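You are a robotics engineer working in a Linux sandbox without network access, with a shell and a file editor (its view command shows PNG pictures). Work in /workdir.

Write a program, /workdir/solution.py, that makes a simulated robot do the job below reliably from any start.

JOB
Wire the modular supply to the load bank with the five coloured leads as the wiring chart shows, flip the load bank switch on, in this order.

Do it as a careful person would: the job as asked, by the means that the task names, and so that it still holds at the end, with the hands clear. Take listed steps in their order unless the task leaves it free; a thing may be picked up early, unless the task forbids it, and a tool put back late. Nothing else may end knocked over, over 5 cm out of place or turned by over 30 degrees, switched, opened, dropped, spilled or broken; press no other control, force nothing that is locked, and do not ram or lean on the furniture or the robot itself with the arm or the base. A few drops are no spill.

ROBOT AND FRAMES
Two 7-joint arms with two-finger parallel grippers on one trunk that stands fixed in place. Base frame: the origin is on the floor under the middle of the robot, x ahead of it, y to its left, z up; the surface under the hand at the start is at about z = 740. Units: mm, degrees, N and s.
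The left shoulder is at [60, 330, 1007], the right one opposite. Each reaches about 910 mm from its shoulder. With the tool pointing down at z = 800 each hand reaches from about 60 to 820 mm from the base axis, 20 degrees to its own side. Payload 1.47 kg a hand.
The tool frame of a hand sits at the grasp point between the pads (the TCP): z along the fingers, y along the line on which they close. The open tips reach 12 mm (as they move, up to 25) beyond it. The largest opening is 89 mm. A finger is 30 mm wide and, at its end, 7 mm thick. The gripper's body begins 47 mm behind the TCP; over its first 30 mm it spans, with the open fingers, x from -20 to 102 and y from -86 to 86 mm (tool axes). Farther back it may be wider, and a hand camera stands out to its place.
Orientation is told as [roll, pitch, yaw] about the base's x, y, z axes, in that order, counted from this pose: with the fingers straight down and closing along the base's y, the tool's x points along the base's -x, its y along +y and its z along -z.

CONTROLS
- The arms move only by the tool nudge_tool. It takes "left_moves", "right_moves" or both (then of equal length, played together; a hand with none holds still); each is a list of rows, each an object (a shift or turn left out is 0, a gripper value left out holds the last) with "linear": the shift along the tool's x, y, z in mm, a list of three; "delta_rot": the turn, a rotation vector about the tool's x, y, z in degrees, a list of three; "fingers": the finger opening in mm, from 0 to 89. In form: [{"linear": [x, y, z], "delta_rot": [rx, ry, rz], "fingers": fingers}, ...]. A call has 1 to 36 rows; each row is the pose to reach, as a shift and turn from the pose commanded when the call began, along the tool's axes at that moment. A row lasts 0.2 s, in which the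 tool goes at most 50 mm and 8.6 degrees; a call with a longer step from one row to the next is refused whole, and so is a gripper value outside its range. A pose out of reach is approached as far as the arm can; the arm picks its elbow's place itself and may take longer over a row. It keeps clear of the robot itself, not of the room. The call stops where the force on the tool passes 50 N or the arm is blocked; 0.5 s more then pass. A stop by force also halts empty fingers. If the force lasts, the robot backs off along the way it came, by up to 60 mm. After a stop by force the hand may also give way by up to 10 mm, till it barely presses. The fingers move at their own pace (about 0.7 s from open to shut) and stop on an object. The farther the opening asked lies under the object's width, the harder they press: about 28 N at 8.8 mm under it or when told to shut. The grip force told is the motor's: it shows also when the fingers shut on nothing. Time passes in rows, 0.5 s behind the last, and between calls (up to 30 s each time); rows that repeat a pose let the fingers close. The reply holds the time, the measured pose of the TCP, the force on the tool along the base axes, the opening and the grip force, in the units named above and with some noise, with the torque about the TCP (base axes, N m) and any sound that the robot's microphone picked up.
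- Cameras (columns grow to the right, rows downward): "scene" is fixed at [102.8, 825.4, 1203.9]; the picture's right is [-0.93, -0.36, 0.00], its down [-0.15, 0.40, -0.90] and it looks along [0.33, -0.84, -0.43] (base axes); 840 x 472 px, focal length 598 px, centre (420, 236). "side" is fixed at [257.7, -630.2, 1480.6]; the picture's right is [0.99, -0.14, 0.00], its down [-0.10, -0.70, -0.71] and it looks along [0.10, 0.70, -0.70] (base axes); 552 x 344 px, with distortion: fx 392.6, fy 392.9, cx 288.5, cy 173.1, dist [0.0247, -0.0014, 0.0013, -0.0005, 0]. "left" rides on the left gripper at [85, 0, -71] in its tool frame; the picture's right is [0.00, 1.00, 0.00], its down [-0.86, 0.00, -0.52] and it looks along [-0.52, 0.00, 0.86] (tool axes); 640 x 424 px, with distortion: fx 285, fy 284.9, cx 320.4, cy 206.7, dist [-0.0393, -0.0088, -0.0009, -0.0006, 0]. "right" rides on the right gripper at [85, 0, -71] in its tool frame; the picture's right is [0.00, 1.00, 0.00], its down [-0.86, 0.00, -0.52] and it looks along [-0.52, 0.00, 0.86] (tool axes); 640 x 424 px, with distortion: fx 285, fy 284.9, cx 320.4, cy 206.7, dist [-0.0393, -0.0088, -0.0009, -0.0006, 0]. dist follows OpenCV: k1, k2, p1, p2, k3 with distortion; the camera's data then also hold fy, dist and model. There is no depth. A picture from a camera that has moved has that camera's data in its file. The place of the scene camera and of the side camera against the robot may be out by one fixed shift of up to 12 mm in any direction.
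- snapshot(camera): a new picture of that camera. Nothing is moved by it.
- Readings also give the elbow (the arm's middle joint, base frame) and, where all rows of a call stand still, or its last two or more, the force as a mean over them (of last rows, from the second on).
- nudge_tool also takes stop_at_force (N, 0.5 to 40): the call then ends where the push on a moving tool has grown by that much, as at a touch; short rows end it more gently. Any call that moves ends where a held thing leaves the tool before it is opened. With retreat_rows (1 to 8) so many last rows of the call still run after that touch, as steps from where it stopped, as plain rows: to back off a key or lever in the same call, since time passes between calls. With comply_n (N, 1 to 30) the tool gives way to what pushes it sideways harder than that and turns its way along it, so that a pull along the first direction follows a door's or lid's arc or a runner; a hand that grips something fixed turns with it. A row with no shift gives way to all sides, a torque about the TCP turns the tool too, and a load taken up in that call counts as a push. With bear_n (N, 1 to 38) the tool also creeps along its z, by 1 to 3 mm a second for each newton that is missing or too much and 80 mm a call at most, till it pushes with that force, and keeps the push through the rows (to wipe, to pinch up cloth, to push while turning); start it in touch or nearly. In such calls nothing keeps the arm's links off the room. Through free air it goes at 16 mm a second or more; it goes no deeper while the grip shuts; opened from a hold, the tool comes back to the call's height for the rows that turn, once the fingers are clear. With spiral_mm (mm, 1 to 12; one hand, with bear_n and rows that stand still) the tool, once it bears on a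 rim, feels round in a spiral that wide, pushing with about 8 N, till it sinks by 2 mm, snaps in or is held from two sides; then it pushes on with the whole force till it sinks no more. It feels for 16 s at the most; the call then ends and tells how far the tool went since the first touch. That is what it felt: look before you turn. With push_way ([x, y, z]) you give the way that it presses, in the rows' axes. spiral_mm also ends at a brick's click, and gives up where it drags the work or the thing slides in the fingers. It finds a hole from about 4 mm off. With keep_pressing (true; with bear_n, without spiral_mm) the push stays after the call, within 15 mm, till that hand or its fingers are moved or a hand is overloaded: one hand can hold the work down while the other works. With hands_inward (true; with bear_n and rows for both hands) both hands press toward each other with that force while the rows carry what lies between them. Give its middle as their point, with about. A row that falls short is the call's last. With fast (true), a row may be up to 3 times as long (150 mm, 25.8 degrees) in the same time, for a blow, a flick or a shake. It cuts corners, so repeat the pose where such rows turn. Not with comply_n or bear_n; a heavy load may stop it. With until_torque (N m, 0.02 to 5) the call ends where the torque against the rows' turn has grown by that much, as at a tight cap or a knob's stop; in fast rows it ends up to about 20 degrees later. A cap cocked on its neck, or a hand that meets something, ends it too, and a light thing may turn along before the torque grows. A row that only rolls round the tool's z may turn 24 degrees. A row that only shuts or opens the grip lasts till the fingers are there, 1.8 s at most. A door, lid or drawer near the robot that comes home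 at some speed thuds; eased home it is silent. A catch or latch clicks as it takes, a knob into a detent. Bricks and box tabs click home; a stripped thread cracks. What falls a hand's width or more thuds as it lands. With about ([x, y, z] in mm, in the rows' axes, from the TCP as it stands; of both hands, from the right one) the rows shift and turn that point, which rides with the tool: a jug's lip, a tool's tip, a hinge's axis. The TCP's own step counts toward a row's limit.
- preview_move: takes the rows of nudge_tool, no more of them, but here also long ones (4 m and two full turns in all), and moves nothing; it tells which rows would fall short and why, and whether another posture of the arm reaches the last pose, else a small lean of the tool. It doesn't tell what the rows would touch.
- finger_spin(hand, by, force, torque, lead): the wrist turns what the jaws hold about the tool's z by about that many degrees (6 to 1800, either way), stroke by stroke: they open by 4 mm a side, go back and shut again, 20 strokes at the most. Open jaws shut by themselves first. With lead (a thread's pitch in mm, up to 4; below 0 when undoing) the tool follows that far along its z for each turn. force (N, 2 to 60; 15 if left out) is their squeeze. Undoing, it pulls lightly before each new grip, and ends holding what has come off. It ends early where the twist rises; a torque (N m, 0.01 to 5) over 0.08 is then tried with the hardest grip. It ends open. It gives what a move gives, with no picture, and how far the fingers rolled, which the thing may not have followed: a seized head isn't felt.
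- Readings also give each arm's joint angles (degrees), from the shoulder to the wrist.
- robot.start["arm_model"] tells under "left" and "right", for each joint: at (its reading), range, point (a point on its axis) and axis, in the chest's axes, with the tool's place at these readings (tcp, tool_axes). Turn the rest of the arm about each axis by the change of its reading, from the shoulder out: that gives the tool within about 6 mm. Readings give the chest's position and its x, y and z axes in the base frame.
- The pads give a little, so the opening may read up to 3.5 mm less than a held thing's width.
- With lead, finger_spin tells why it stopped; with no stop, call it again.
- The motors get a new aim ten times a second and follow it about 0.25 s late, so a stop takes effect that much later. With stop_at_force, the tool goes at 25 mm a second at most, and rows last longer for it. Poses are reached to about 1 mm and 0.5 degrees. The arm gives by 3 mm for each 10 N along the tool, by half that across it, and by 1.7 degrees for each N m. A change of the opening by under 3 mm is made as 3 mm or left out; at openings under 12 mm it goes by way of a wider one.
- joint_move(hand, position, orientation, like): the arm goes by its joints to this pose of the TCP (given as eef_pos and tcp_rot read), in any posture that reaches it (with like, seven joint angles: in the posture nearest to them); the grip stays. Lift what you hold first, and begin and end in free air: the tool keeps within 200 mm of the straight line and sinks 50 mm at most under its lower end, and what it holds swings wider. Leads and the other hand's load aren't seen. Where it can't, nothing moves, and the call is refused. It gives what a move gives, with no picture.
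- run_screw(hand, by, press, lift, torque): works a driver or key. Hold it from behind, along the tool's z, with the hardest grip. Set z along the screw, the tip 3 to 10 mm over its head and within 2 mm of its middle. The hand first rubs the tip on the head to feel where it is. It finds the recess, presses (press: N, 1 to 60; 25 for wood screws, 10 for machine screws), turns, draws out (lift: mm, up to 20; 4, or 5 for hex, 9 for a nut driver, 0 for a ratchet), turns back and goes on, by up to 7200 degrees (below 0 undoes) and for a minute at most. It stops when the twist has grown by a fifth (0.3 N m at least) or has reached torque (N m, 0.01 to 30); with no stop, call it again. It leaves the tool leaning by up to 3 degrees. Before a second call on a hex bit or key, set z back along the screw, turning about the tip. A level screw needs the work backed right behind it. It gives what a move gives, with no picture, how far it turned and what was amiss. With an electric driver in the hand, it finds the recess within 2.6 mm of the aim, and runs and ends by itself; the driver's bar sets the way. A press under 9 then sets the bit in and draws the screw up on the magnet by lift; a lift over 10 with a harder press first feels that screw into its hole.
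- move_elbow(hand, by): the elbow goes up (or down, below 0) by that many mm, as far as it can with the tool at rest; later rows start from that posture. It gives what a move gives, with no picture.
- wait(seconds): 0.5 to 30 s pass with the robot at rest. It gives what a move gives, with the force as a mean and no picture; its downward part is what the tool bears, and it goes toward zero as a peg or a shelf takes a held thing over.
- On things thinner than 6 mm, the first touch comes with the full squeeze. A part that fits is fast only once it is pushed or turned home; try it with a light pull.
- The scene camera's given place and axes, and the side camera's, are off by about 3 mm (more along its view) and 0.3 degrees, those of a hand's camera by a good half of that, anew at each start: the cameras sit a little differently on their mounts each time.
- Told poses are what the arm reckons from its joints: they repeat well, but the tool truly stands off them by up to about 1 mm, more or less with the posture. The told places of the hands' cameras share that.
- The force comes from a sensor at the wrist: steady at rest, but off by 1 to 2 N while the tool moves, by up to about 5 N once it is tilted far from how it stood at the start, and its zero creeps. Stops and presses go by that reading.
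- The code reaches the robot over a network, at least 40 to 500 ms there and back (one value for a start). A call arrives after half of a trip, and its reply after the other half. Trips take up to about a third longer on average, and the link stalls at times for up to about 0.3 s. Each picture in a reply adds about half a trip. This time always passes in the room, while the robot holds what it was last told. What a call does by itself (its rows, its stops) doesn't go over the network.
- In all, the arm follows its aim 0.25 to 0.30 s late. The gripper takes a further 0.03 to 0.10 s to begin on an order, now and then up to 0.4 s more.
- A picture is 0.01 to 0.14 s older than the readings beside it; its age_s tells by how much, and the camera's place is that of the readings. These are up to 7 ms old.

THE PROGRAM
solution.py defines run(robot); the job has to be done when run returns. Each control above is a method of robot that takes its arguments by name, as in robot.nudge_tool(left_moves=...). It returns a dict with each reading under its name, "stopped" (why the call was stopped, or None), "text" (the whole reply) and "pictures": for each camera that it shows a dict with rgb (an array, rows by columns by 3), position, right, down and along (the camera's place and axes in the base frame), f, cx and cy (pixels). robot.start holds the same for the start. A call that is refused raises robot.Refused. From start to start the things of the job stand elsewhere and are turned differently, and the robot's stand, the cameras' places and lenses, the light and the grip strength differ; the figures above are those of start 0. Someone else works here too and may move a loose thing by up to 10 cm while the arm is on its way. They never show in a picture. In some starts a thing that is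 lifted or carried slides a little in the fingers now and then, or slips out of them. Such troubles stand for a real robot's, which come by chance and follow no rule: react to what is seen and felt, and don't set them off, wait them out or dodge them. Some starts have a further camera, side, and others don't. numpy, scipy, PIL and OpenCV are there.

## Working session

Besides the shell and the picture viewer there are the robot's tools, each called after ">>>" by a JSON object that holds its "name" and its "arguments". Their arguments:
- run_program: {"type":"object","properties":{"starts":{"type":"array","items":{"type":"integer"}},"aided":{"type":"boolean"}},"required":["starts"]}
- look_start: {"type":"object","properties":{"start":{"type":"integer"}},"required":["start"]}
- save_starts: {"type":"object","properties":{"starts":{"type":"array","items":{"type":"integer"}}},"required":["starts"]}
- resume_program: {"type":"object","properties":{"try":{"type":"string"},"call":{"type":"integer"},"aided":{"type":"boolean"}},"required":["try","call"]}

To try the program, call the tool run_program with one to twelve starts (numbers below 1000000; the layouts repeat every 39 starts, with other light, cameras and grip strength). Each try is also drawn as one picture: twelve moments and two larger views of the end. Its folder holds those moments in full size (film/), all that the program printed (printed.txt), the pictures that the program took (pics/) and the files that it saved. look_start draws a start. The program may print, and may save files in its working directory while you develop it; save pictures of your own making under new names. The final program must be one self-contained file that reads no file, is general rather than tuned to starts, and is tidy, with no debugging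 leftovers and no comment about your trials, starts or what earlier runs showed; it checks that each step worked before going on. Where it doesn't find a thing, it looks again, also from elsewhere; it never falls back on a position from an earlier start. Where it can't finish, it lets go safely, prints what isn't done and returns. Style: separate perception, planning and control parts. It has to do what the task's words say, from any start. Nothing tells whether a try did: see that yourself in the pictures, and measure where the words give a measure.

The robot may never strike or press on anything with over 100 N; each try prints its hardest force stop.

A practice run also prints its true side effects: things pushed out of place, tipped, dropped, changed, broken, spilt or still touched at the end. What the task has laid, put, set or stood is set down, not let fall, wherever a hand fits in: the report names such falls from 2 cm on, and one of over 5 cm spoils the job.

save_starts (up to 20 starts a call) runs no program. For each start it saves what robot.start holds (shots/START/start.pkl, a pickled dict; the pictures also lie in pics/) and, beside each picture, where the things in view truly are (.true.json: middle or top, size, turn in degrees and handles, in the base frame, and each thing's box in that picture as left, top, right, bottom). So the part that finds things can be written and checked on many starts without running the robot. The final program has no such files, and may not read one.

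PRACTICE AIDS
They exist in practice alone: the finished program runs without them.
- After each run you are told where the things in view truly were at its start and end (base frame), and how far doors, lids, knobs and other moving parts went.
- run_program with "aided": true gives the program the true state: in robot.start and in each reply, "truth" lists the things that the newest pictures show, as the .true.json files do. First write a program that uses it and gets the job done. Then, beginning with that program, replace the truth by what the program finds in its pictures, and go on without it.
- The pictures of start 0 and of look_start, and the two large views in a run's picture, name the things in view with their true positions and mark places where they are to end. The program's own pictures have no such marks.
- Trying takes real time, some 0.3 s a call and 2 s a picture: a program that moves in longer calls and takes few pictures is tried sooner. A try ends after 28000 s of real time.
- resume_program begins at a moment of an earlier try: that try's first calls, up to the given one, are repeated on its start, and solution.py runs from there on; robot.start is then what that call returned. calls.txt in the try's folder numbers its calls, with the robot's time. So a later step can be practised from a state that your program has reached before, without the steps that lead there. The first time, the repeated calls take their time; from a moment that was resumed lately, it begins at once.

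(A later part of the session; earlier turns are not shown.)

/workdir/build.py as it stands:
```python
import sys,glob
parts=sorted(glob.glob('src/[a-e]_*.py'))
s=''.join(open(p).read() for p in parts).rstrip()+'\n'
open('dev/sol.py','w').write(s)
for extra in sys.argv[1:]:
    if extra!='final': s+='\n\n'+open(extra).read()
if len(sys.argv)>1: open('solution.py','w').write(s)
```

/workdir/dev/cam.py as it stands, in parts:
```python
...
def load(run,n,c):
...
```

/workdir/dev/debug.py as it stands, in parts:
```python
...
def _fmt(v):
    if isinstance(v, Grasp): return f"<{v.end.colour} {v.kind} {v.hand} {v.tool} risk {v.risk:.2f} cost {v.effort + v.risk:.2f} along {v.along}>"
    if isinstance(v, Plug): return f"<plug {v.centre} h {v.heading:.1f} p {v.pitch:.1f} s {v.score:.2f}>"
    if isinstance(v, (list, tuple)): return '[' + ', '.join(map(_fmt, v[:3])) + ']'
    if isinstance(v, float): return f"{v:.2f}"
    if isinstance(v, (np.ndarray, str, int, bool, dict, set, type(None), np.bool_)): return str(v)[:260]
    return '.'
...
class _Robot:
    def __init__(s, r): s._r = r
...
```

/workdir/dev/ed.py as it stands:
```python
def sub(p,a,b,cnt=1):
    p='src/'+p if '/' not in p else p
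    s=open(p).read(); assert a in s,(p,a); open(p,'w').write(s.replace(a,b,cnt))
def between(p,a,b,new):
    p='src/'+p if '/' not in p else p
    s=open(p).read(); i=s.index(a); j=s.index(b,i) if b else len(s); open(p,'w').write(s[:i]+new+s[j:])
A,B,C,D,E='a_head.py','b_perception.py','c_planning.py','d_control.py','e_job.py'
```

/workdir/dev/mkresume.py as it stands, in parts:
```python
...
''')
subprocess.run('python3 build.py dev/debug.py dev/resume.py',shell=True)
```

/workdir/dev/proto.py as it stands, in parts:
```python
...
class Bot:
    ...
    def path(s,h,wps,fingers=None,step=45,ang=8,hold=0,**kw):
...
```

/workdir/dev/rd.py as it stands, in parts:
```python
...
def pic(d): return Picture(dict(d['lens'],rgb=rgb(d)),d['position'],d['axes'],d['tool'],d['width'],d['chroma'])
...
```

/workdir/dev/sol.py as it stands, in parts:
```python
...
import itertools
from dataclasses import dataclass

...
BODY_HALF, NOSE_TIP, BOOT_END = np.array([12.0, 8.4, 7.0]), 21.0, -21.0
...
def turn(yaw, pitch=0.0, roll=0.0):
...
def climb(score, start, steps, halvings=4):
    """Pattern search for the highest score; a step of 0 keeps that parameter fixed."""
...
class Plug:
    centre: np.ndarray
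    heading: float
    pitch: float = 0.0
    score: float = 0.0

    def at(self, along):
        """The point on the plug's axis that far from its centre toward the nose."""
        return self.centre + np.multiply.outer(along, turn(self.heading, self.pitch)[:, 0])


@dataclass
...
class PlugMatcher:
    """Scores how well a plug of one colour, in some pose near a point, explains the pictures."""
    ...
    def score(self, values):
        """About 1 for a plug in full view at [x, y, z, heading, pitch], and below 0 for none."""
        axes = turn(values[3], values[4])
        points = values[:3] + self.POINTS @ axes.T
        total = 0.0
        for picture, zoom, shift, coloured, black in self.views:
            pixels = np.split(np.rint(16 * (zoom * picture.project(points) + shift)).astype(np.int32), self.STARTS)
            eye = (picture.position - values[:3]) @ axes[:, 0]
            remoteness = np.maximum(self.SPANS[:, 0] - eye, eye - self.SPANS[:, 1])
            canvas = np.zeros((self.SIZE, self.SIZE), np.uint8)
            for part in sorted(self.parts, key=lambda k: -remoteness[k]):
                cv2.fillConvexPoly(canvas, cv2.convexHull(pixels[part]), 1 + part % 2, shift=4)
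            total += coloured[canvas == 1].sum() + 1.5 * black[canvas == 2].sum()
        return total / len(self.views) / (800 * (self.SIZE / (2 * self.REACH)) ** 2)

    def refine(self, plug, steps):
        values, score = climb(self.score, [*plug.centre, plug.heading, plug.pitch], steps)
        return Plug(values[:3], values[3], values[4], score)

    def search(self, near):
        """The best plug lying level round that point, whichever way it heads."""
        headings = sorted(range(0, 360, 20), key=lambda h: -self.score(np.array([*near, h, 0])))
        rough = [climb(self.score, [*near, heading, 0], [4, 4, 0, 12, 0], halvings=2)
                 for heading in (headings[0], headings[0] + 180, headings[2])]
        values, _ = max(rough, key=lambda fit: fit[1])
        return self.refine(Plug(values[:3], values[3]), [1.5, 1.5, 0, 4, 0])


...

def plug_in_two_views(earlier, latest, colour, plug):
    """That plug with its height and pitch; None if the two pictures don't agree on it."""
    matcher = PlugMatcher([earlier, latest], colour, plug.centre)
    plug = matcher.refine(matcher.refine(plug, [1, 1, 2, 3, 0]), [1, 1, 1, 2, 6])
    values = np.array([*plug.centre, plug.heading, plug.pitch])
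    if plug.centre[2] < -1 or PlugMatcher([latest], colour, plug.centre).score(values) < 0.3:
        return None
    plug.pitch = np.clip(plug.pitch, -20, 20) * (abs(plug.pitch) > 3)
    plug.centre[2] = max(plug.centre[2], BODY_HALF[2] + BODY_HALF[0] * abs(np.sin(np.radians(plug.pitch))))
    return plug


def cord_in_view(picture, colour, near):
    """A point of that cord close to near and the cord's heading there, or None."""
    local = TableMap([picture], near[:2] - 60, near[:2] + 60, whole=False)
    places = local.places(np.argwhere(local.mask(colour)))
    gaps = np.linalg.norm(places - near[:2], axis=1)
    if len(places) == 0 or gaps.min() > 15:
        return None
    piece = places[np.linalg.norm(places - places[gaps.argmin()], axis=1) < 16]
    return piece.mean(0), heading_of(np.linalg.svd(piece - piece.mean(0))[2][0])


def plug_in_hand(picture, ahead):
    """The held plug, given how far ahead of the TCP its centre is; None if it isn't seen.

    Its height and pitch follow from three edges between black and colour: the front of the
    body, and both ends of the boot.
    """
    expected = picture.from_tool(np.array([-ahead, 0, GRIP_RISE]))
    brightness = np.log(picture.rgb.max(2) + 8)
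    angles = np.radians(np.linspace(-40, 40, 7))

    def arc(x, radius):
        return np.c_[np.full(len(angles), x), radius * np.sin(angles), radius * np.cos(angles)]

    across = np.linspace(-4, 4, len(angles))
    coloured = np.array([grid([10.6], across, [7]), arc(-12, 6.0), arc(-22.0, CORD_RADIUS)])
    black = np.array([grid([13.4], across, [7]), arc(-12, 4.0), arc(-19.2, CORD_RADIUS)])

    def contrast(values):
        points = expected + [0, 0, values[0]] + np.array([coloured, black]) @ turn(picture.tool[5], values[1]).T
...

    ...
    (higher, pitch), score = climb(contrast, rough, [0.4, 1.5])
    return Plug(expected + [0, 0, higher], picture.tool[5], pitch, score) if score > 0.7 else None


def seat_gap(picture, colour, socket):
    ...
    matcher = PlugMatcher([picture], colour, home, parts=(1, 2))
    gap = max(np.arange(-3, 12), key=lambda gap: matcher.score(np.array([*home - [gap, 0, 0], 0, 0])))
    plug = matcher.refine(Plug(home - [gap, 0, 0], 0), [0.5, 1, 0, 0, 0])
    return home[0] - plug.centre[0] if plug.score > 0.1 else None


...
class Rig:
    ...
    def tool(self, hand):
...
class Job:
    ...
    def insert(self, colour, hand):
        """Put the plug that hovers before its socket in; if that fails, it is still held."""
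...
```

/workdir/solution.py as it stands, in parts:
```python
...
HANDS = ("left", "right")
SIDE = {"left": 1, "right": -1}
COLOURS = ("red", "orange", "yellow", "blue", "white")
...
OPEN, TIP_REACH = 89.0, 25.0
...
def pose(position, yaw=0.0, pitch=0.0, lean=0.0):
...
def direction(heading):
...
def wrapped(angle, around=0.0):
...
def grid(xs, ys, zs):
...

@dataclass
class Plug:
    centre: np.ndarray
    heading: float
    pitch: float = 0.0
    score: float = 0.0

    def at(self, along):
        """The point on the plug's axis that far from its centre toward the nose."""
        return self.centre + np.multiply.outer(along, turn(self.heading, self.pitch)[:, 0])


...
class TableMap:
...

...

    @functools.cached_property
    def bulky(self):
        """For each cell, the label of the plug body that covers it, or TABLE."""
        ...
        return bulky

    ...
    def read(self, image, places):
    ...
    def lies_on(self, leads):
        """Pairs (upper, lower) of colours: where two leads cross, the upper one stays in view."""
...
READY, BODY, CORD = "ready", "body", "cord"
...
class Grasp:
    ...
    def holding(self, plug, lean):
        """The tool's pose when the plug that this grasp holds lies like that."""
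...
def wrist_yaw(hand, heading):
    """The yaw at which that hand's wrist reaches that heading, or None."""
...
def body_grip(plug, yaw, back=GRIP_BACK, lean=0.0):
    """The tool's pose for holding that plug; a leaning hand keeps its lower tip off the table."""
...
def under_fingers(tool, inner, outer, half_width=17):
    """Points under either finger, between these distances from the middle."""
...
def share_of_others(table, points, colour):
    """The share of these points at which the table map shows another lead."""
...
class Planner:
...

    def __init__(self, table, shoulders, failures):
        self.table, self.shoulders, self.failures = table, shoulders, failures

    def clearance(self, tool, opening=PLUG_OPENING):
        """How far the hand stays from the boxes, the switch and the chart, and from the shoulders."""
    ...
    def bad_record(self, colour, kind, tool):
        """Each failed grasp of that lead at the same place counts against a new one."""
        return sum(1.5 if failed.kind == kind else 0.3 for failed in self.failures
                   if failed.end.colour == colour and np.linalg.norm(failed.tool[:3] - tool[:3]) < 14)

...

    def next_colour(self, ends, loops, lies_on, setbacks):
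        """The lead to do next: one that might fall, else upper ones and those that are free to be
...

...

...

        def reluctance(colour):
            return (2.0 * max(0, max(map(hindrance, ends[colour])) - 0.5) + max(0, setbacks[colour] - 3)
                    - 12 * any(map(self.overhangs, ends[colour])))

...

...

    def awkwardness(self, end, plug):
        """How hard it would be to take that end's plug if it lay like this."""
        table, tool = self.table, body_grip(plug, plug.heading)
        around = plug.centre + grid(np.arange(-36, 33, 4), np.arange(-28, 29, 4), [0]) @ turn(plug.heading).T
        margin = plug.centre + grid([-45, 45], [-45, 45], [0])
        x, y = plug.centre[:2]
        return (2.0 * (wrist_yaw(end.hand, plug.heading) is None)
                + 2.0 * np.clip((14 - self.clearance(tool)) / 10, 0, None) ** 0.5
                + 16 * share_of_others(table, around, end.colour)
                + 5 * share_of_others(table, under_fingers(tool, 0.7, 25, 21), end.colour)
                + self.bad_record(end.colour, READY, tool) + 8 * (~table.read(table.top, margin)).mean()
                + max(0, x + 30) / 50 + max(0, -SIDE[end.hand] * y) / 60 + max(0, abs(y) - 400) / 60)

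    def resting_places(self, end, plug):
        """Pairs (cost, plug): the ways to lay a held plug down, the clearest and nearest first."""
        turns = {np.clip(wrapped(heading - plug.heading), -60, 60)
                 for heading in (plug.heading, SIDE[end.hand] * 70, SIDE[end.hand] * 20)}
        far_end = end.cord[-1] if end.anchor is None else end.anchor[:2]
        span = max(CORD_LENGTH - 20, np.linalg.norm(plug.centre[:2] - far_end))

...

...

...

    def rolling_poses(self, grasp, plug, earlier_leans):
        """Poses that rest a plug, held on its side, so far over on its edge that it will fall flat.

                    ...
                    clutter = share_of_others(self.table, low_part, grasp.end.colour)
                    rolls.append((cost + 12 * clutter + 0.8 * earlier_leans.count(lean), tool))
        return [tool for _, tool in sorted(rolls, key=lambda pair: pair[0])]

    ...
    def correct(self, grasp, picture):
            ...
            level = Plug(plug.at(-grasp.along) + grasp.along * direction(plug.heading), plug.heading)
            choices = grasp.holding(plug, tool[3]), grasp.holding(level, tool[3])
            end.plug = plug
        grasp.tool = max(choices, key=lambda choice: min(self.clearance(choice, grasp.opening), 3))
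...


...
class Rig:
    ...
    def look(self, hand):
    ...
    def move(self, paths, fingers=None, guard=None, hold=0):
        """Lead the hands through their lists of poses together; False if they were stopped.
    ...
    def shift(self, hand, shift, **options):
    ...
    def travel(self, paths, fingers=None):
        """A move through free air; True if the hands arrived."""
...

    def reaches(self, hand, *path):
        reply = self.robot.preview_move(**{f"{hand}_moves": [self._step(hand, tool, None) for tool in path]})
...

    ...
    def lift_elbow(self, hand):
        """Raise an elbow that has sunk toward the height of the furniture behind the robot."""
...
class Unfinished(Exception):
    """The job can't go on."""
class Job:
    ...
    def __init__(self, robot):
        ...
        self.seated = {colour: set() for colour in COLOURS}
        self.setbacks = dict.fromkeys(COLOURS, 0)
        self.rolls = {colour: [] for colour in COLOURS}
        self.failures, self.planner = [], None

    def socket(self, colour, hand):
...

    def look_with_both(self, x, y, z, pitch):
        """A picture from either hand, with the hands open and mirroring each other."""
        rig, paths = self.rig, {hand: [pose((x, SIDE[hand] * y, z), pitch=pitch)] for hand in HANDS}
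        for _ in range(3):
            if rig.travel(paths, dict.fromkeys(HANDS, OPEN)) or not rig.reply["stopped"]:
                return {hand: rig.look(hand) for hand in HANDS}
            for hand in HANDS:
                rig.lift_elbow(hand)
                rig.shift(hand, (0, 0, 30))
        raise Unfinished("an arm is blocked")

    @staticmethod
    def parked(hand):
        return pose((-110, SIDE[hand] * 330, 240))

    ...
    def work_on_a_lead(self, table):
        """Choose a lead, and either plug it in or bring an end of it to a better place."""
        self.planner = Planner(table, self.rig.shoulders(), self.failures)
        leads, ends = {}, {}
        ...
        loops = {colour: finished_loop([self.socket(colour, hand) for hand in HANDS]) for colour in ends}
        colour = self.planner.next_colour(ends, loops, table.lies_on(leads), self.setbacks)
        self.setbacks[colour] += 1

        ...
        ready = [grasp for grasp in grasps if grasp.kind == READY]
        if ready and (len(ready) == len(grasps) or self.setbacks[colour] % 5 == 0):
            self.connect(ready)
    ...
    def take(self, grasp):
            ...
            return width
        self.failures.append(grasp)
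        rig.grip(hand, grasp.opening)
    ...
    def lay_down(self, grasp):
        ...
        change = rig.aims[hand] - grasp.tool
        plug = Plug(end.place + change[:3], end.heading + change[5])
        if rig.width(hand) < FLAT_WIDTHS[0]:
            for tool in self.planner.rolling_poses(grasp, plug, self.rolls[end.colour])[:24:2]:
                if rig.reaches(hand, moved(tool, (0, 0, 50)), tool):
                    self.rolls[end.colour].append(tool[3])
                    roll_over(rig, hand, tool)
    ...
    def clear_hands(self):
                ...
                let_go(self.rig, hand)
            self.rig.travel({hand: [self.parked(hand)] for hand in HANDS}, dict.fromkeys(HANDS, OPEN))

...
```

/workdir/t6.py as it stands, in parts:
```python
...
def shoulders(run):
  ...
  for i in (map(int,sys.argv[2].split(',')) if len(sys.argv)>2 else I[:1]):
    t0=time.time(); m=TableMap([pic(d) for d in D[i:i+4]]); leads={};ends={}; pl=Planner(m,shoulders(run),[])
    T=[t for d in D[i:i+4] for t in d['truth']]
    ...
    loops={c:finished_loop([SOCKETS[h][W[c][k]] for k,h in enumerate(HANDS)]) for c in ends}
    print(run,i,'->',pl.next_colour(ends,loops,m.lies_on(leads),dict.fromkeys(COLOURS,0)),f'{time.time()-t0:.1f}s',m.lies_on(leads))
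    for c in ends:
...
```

```bash
cd /workdir && python3 - <<'E'
import sys; sys.path.insert(0,'dev')
from ed import *
sub(A,'''    pitch: float = 0.0
    score: float = 0.0
''','''    pitch: float = 0.0
    roll: float = 0.0
    score: float = 0.0

    @property
    def values(self):
        return np.array([*self.centre, self.heading, self.pitch, self.roll])
''')
sub(A,"from dataclasses import dataclass","from dataclasses import dataclass, replace")
sub(B,'''in full view at [x, y, z, heading, pitch], and below 0 for none."""
        axes = turn(values[3], values[4])''','''in full view at [x, y, z, heading, pitch, roll], and below 0 for none."""
        axes = turn(*values[3:])''')
sub(B,'''        values, score = climb(self.score, [*plug.centre, plug.heading, plug.pitch], steps)
        return Plug(values[:3], values[3], values[4], score)''','''        values, score = climb(self.score, plug.values, steps)
        return Plug(values[:3], *values[3:], score)''')
sub(B,"self.score(np.array([*near, h, 0])))","self.score(Plug(near, h).values))")
sub(B,"climb(self.score, [*near, heading, 0], [4, 4, 0, 12, 0], halvings=2)","climb(self.score, Plug(near, heading).values, [4, 4, 0, 12, 0, 0], halvings=2)")
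sub(B,"[1.5, 1.5, 0, 4, 0])","[1.5, 1.5, 0, 4, 0, 0])")
between(B,"def plug_in_two_views","def cord_in_view",'''def plug_in_two_views(earlier, latest, colour, plug):
    """That plug with its height, pitch and roll; None if the two pictures don't agree on it."""
    matcher = PlugMatcher([earlier, latest], colour, plug.centre)
    flat = matcher.refine(matcher.refine(plug, [1, 1, 2, 3, 0, 0]), [1, 1, 1, 2, 6, 0])
    rolled = max((matcher.refine(replace(flat, roll=roll), [1, 1, 1, 2, 3, 8]) for roll in (-25, 25, 90)),
                 key=lambda fit: fit.score)
    plug = rolled if rolled.score > flat.score + 0.012 else flat
    if plug.centre[2] < -1 or PlugMatcher([latest], colour, plug.centre).score(plug.values) < 0.3:
        return None
    plug.pitch = np.clip(plug.pitch, -20, 20) * (abs(plug.pitch) > 3)
    plug.centre[2] = max(plug.centre[2], BODY_HALF[2] + BODY_HALF[0] * abs(np.sin(np.radians(plug.pitch))))
    return plug


''')
sub(B,"picture.tool[5], pitch, score) if","picture.tool[5], pitch, score=score) if")
sub(B,"matcher.score(np.array([*home - [gap, 0, 0], 0, 0])))","matcher.score(Plug(home - [gap, 0, 0], 0).values))")
sub(B,"[0.5, 1, 0, 0, 0])","[0.5, 1, 0, 0, 0, 0])")
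sub('dev/debug.py',"p {v.pitch:.1f} s","p {v.pitch:.1f} r {v.roll:.0f} s")
E
python3 build.py && cat > t11.py <<'E'
import sys; sys.path.insert(0,'dev')
from rd import *
T=pickle.load(open('/tmp/takes.pkl','rb'))
flat=[];t0=time.time()
for k,t in enumerate(T):
    if t['run']=='015_start21' and t['idx']>91: continue
    c,h,p=t['plug']; q=plug_in_two_views(pic(t['a']),pic(t['b']),t['colour'],Plug(np.array([*c[:2],7.]),h))
    ok=t['w'] is not None and 15.6<t['w']<18
    if q is None: print('None',t['run'],t['idx']); continue
    if q.roll or (t['kind']=='ready' and not ok): print(t['run'],t['idx'],t['colour'],t['kind'],t['w'],t['lean'],'roll',round(q.roll),'d',(q.centre-c).round(1),'z',q.centre[2].round(1),round(q.score,2))
    else: flat.append(q.centre-c)
print(len(flat),np.abs(flat).max(0),time.time()-t0)
E
python3 t11.py
```

```text
015_start16 80 white ready 17.2 0.0 roll 1 d [-0.1 -0.2  0. ] z 7.0 0.92
015_start21 77 yellow ready None 0.0 roll 92 d [-0.8 -0.4  0.3] z 8.4 0.57
015_start21 84 yellow ready 14.0 0.0 roll 90 d [-1.  -0.1  0.2] z 9.2 0.75
015_start21 91 yellow ready 14.0 0.0 roll 86 d [ 0.2 -0.2 -0.3] z 8.6 0.83
015_start22 29 red body 18.0 10.0 roll 5 d [0.2 0.1 0. ] z 7.0 0.92
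015_start22 74 blue ready 14.0 0.0 roll 94 d [ 0.4  0.  -0.4] z 9.1 0.85
015_start23 58 blue ready 17.0 0.0 roll -5 d [ 0.2 -0.1  0. ] z 7.0 0.96
015_start23 71 orange ready 16.6 0.0 roll -6 d [-0.4 -0.2  0. ] z 7.0 0.95
015_start24 71 blue ready None 0.0 roll 0 d [0.1 0.5 0. ] z 7.0 0.85
015_start25 30 yellow ready 17.2 0.0 roll -7 d [-0.1  0.  -0.5] z 7.0 0.94
015_start26 43 blue ready None 0.0 roll 0 d [0.2 0.8 0. ] z 7.0 0.72
018_start21 15 red ready 17.2 0.0 roll 9 d [-0.1  0.   0. ] z 7.0 0.96
018_start21 46 yellow ready 14.0 0.0 roll 86 d [ 0.2  0.2 -1.2] z 8.0 0.82
018_start21 65 white ready 16.8 0.0 roll 5 d [-0.2  0.   0. ] z 7.0 0.97
018_start27 80 blue ready None 0.0 roll 41 d [ 0.1  0.6 -0.5] z 12.5 1.06
018_start27 101 blue ready 18.4 0.0 roll 0 d [-0.1  0.  -0.8] z 7.0 0.94
018_start30 37 yellow ready 18.5 0.0 roll -12 d [-0.5  0.5  0.9] z 8.9 0.99
018_start30 57 blue ready 18.8 0.0 roll -10 d [-0.5  0.4  0.9] z 9.9 0.98
018_start32 34 yellow ready 17.2 0.0 roll 5 d [0.  0.2 0. ] z 7.0 0.96
018_start34 36 blue ready 17.2 0.0 roll 3 d [0. 0. 0.] z 7.0 0.93
018_start36 31 yellow ready 17.2 0.0 roll 7 d [0. 0. 0.] z 7.0 0.97
018_start37 34 yellow ready 16.8 0.0 roll 7 d [-0.4 -0.1  0. ] z 7.0 0.98
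018_start38 48 blue ready 17.2 0.0 roll -8 d [0.6 0.1 0. ] z 7.0 0.96
019_start1000 48 white ready 17.2 0.0 roll 9 d [-0.5 -0.1 -0.5] z 9.0 0.93
019_start1001 36 red ready 18.0 0.0 roll 10 d [-0.5  0.5 -0.3] z 11.9 1.02
019_start1001 79 yellow ready None 0.0 roll 0 d [0.1 0.  0. ] z 7.0 0.67
019_start1001 100 yellow ready 14.4 0.0 roll 94 d [ 0.5  0.  -1.3] z 7.6 0.85
019_start1002 24 red body 18.5 18.0 roll 5 d [0.1 0.  0. ] z 7.0 0.97
019_start1004 24 red ready 18.9 0.0 roll 24 d [-0.1  0.  -0.9] z 9.0 1.03
019_start1004 55 yellow ready 17.3 0.0 roll 7 d [-0.1  0.2  0. ] z 7.0 0.99
019_start1005 39 blue ready 18.9 0.0 roll -7 d [-0.2  0.2  0.8] z 9.0 0.93
019_start1005 59 yellow ready 16.7 0.0 roll -6 d [-0.6 -0.5 -0.2] z 7.0 0.95
019_start1007 121 yellow ready None 0.0 roll 0 d [ 0.  -0.1  0.2] z 7.6 0.75
019_start1007 127 yellow ready None 0.0 roll 0 d [0.  0.  0.2] z 8.2 0.76
019_start1007 163 yellow ready 18.8 0.0 roll 144 d [-0.5  0.   0.2] z 10.4 0.95
019_start1007 169 yellow ready 19.6 0.0 roll -29 d [-0.1 -0.1 -0.2] z 9.8 1.06
019_start1007 175 yellow ready 18.4 0.0 roll 150 d [ 0.1 -0.2 -0.2] z 9.2 1.08
019_start1007 181 yellow ready None 0.0 roll -27 d [ 0.4  0.  -1.2] z 9.9 1.08
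019_start1007 187 yellow body None 18.0 roll -30 d [-0.1 -0.2  0.1] z 9.0 1.06
019_start1007 193 yellow ready 19.2 0.0 roll -41 d [ 0.2 -0.1  0.3] z 8.9 1.08
019_start1007 199 yellow ready None 0.0 roll -33 d [-0.1  0.  -1.2] z 10.0 1.07
019_start1007 205 yellow body 17.6 -18.0 roll 142 d [ 0.5 -0.1 -0.5] z 11.0 1.04
019_start1007 211 yellow ready 19.6 0.0 roll -40 d [ 0.   0.  -0.1] z 9.8 1.07
019_start1007 217 yellow ready 19.6 0.0 roll 146 d [ 0.1  0.  -0.2] z 10.2 1.08
019_start1007 223 yellow ready None 0.0 roll -50 d [ 0.1  0.4 -1. ] z 10.6 1.08
019_start1007 229 yellow body None -10.0 roll -56 d [ 0.2  0.  -1.1] z 10.5 1.1
019_start1007 235 yellow body None -18.0 roll 125 d [ 0.   0.  -0.1] z 11.9 1.07
019_start1007 247 yellow body 18.0 0.0 roll -28 d [ 0.4  0.  -0.7] z 11.1 1.05
019_start1007 253 yellow ready 17.2 0.0 roll 9 d [-0.5  0.5 -0.5] z 13.4 1.02
019_start1008 43 white ready 17.2 0.0 roll -5 d [ 0.2  0.6 -1.2] z 10.8 0.99
019_start1009 76 blue ready None 0.0 roll 0 d [ 0.5  0.  -1.1] z 14.1 0.92
415 [0.6 1.  1.2] 71.34519290924072
```

```bash
cd /workdir && python3 - <<'E'
import sys; sys.path.insert(0,'dev')
from ed import *
sub(C,'''            choices = grasp.holding(plug, tool[3]), grasp.holding(level, tool[3])
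''','''            choices = [grasp.holding(plug, tool[3]), grasp.holding(level, tool[3])]
            # A plug that stands on an edge is taken with the hand leaning square to its faces.
            tilt = wrapped(4 * plug.roll) / 4 * direction(tool[5] - plug.heading)[0]
            if abs(tilt) > 9.5:
                choices.insert(0, grasp.holding(plug, np.clip(tilt, -35, 35)))
''')
sub(C,'''    def __init__(self, table, shoulders, failures):
        self.table, self.shoulders, self.failures = table, shoulders, failures
''','''    def __init__(self, table, shoulders, history):
        self.table, self.shoulders, self.history = table, shoulders, history
''')
sub(C,"for failed in self.failures","for failed in self.history.failed_grasps")
sub(C,'''@functools.cache
def hand_points''','''@dataclass
class History:
    """What has been tried so far, so that what didn't help isn't done over and over."""
    rounds: Counter = field(default_factory=Counter)
    rolls: Counter = field(default_factory=Counter)
    failed_grasps: list = field(default_factory=list)
    moved_ends: list = field(default_factory=list)


@functools.cache
def hand_points''')
sub(A,"from dataclasses import dataclass, replace","from collections import Counter\nfrom dataclasses import dataclass, field, replace")
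sub(C,"def next_colour(self, ends, loops, lies_on, setbacks):","def next_colour(self, ends, loops, lies_on):")
sub(C,"max(0, setbacks[colour] - 3)","max(0, self.history.rounds[colour] - 5)")
between(C,"    def awkwardness(","    def resting_places(",'''    def awkwardness(self, end, plug):
        """How hard it would be to take that end's plug if it lay like this, or a little sprung aside."""
        table, tool = self.table, body_grip(plug, plug.heading)
        sprung = tool + [6, 0, 0, 0, 0, np.clip(SIDE[end.hand] * 90 - wrapped(plug.heading), -15, 15)]
        around = plug.centre + grid(np.arange(-36, 33, 4), np.arange(-28, 29, 4), [0]) @ turn(plug.heading).T
        margin = plug.centre + grid([-45, 45], [-45, 45], [0])
        left_before = sum(earlier.colour == end.colour and np.linalg.norm(earlier.place - plug.centre) < 30
                          for earlier in self.history.moved_ends)
        x, y = plug.centre[:2]
        return (2.0 * (wrist_yaw(end.hand, plug.heading) is None)
                + 2.0 * np.clip((12 - min(self.clearance(tool), self.clearance(sprung))) / 10, 0, None) ** 0.5
                + 16 * share_of_others(table, around, end.colour)
                + 5 * share_of_others(table, under_fingers(tool, 0.7, 25, 21), end.colour)
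                + self.bad_record(end.colour, READY, tool) + 0.6 * left_before
                + 8 * (~table.read(table.top, margin)).mean()
                + max(0, x + 30) / 50 + max(0, -SIDE[end.hand] * y) / 60 + max(0, abs(y) - 400) / 60)

''')
sub(C,"def rolling_poses(self, grasp, plug, earlier_leans):","def rolling_poses(self, grasp, plug):")
sub(C,"0.8 * earlier_leans.count(lean)","0.8 * self.history.rolls[grasp.end.colour, lean]")
sub(E,'''        self.setbacks = dict.fromkeys(COLOURS, 0)
        self.rolls = {colour: [] for colour in COLOURS}
        self.failures, self.planner = [], None
''','''        self.history, self.planner = History(), None
''')
sub(E,"self.rig.shoulders(), self.failures)","self.rig.shoulders(), self.history)")
sub(E,"table.lies_on(leads), self.setbacks)\n        self.setbacks[colour] += 1","table.lies_on(leads))\n        self.history.rounds[colour] += 1")
sub(E,"self.setbacks[colour] % 5 == 0","self.history.rounds[colour] % 7 == 0")
sub(E,"self.failures.append(grasp)","self.history.failed_grasps.append(grasp)",9)
sub(E,"self.planner.rolling_poses(grasp, plug, self.rolls[end.colour])","self.planner.rolling_poses(grasp, plug)")
sub(E,"self.rolls[end.colour].append(tool[3])","self.history.rolls[end.colour, tool[3]] += 1")
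sub(E,'''        plug = Plug(end.place + change[:3], end.heading + change[5])
''','''        plug = Plug(end.place + change[:3], end.heading + change[5])
        self.history.moved_ends.append(end)
''')
between(E,"    def look_with_both(","    @staticmethod\n    def parked",'''    def look_with_both(self, x, y, z, pitch):
        """A picture from either hand, mirroring each other; they open only there, clear of the cords."""
        rig, paths = self.rig, {hand: [pose((x, SIDE[hand] * y, z), pitch=pitch)] for hand in HANDS}
        for _ in range(3):
            if rig.travel(paths) or not rig.reply["stopped"]:
                rig.open_wide()
                return {hand: rig.look(hand) for hand in HANDS}
            for hand in HANDS:
                rig.lift_elbow(hand)
                rig.shift(hand, (0, 0, 30))
        raise Unfinished("an arm is blocked")

''')
sub(D,'''    def reaches(self''','''    def open_wide(self):
        if min(map(self.width, HANDS)) < OPEN - 3:
            self.move({hand: [self.aims[hand]] for hand in HANDS}, dict.fromkeys(HANDS, OPEN), hold=1)

    def reaches(self''')
sub(E,'''            self.rig.travel({hand: [self.parked(hand)] for hand in HANDS}, dict.fromkeys(HANDS, OPEN))''','''            self.rig.travel({hand: [self.parked(hand)] for hand in HANDS})
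            self.rig.open_wide()''')
sub('./t6.py',"shoulders(run),[])","shoulders(run),History())")
sub('./t6.py',",dict.fromkeys(COLOURS,0))",")")
E
python3 build.py dev/debug.py; awk 'length>120 {print FILENAME": "FNR": "length}' src/*.py; grep -n "failures\|setbacks" solution.py
python3 t6.py 019_start1007 23,30,37,44; python3 t6.py 018_start38 16,35;  python3 t6.py 018_start31 9; python3 t6.py 018_start27 23,30
```

```text
019_start1007 23 -> red 1.5s {('red', 'blue'), ('yellow', 'blue'), ('red', 'yellow')}
     red [ -3. 182.] cord r0.0 a24 l0 tow[-46.2  19.2   0. ] | [  -3. -118.] cord r0.0 a48 l0 tow[-76.4 -23.7   0. ]
     orange [-226.  221.] ready r0.0 a7 l0 | [-253. -242.] ready r0.0 a7 l0
     yellow [-40. 137.] body r0.1 a18 l-18 rest[-100.   77.] h70 0.7s | [-168. -306.] ready r0.0 a7 l0
     blue [-155.  346.] ready r0.0 a7 l0 | [ -36. -104.] cord r0.0 a64 l0 tow[-52.   96.9   0. ]
     white [-155.  283.] ready r0.5 a7 l0 | [-188. -180.] ready r0.0 a7 l0
019_start1007 30 -> red 1.5s {('red', 'blue'), ('yellow', 'blue'), ('red', 'yellow')}
     red [ -3. 182.] cord r0.1 a56 l0 tow[-42.   27.2   0. ] | [  -2. -118.] cord r0.0 a56 l0 tow[-80.   -1.9   0. ]
     orange [-226.  222.] ready r0.0 a7 l0 | [-253. -243.] ready r0.0 a7 l0
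     yellow [-50. 147.] body r0.0 a18 l0 rest[-65. 117.] h20 0.7s | [-160. -287.] ready r0.0 a7 l0
     blue [-155.  347.] ready r0.0 a7 l0 | [ -36. -104.] cord r0.0 a64 l0 tow[-75.7  79.8   0. ]
     white [-155.  284.] ready r0.5 a7 l0 | [-188. -181.] ready r0.0 a7 l0
019_start1007 37 -> red 1.5s {('red', 'blue'), ('yellow', 'blue'), ('red', 'yellow')}
     red [ -3. 183.] cord r0.0 a24 l0 tow[-46.2  19.2   0. ] | [  -3. -118.] cord r0.0 a48 l0 tow[-78.1  17.4   0. ]
     orange [-226.  221.] ready r0.0 a7 l0 | [-252. -243.] ready r0.0 a7 l0
     yellow [-41. 129.] body r0.0 a18 l0 rest[-71. 129.] h34 0.7s | [-160. -291.] ready r0.0 a7 l0
     blue [-155.  346.] ready r0.0 a7 l0 | [ -36. -105.] cord r0.0 a64 l0 tow[-75.4  80.1   0. ]
     white [-155.  283.] ready r0.5 a7 l0 | [-188. -181.] ready r0.0 a7 l0
019_start1007 44 -> red 1.5s {('red', 'blue'), ('yellow', 'blue'), ('red', 'yellow')}
     red [ -3. 182.] cord r0.0 a24 l0 tow[-46.4  18.6   0. ] | [  -3. -118.] cord r0.0 a56 l0 tow[-80.    0.2   0. ]
     orange [-226.  221.] ready r0.0 a7 l0 | [-253. -243.] ready r0.0 a7 l0
     yellow [-48. 136.] ready r0.1 a7 l0 | [-160. -291.] ready r0.0 a7 l0
     blue [-155.  346.] ready r0.0 a7 l0 | [ -36. -105.] cord r0.0 a56 l0 tow[-52.3  96.8   0. ]
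     white [-155.  283.] ready r0.5 a7 l0 | [-188. -180.] ready r0.0 a7 l0
018_start38 16 -> blue 1.5s {('red', 'blue'), ('white', 'yellow')}
     red [-81.  28.] ready r0.8 a7 l0 | [  -3. -423.] ready r0.0 a7 l0
     orange [-204.  318.] ready r0.0 a7 l0 | [-251. -145.] ready r0.0 a7 l0
     yellow [-114.  138.] ready r0.0 a7 l0 | [-204. -314.] ready r0.0 a7 l0
     blue [-41. 326.] ready r0.0 a7 l0 | [ -64. -132.] body r0.0 a7 l10 rest[-124. -162.] h285 0.7s
     white [-202.  185.] ready r0.7 a7 l0 | [-138. -270.] ready r0.0 a7 l0
018_start38 35 -> blue 1.2s {('white', 'yellow')}
     orange [-204.  318.] ready r0.0 a7 l0 | [-251. -145.] ready r0.0 a7 l0
     yellow [-116.  148.]? cord r0.0 a208 l0 tow[49.9 -2.5  0. ] | [-204. -314.] ready r0.0 a7 l0
     blue [-39. 333.] ready r0.0 a7 l0 | [-46. -85.] body r0.1 a18 l0 rest[-46. -25.] h320 0.7s
     white [-202.  185.] ready r0.7 a7 l0 | [-138. -270.] ready r0.0 a7 l0
018_start31 9 -> red 1.5s {('orange', 'blue')}
     red [-44. 152.] cord r0.0 a128 l0 tow[-169.5  -13.     0. ] | [ -11. -314.] ready r0.0 a7 l0
     orange [-229.  186.] ready r0.0 a7 l0 | [-186. -267.] ready r0.0 a7 l0
     yellow [-114.  184.] ready r0.0 a7 l0 | [ -69. -281.] ready r0.0 a7 l0
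     blue [-218.  121.] ready r0.5 a7 l0 | [-257. -322.] body r0.1 a7 l-10 rest[-212. -322.] h270 0.7s
     white [-184.  265.] ready r0.0 a7 l0 | [-132. -198.] ready r0.0 a7 l0
018_start27 23 -> red 1.4s {('white', 'orange'), ('blue', 'yellow'), ('yellow', 'white'), ('blue', 'orange'), ('red', 'yellow')}
     red [-15. 259.] body r0.0 a-4 l0 rest[-135.  229.] h65 0.7s | [ -50. -193.] body r0.0 a7 l18 rest[ -80. -223.] h287 0.7s
     orange [-226.  283.] ready r0.0 a7 l0 | [-144. -176.] ready r0.3 a7 l0
     yellow [-100.  298.] ready r0.0 a7 l0 | [-100. -161.] ready r0.0 a7 l0
     blue [-110.   45.] ready r0.2 a7 l0 | [-246. -360.] ready r0.0 a7 l0
     white [-57. 331.] ready r0.0 a7 l0 | [-192. -105.] ready r0.3 a7 l0
018_start27 30 -> red 1.5s {('white', 'orange'), ('blue', 'yellow'), ('yellow', 'white'), ('blue', 'orange'), ('red', 'yellow'), ('red', 'white')}
     red [-135.  243.] ready r0.0 a7 l0 | [ -47. -203.] body r0.1 a7 l18 rest[ -92. -203.] h272 0.7s
     orange [-226.  283.] ready r0.0 a7 l0 | [-144. -176.] ready r0.3 a7 l0
     yellow [-100.  298.] ready r0.0 a7 l0 | [-100. -161.] ready r0.0 a7 l0
     blue [-111.   45.] ready r0.6 a7 l0 | [-246. -360.] ready r0.0 a7 l0
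     white [-57. 331.] ready r0.0 a7 l0 | [-192. -105.] ready r0.3 a7 l0
```

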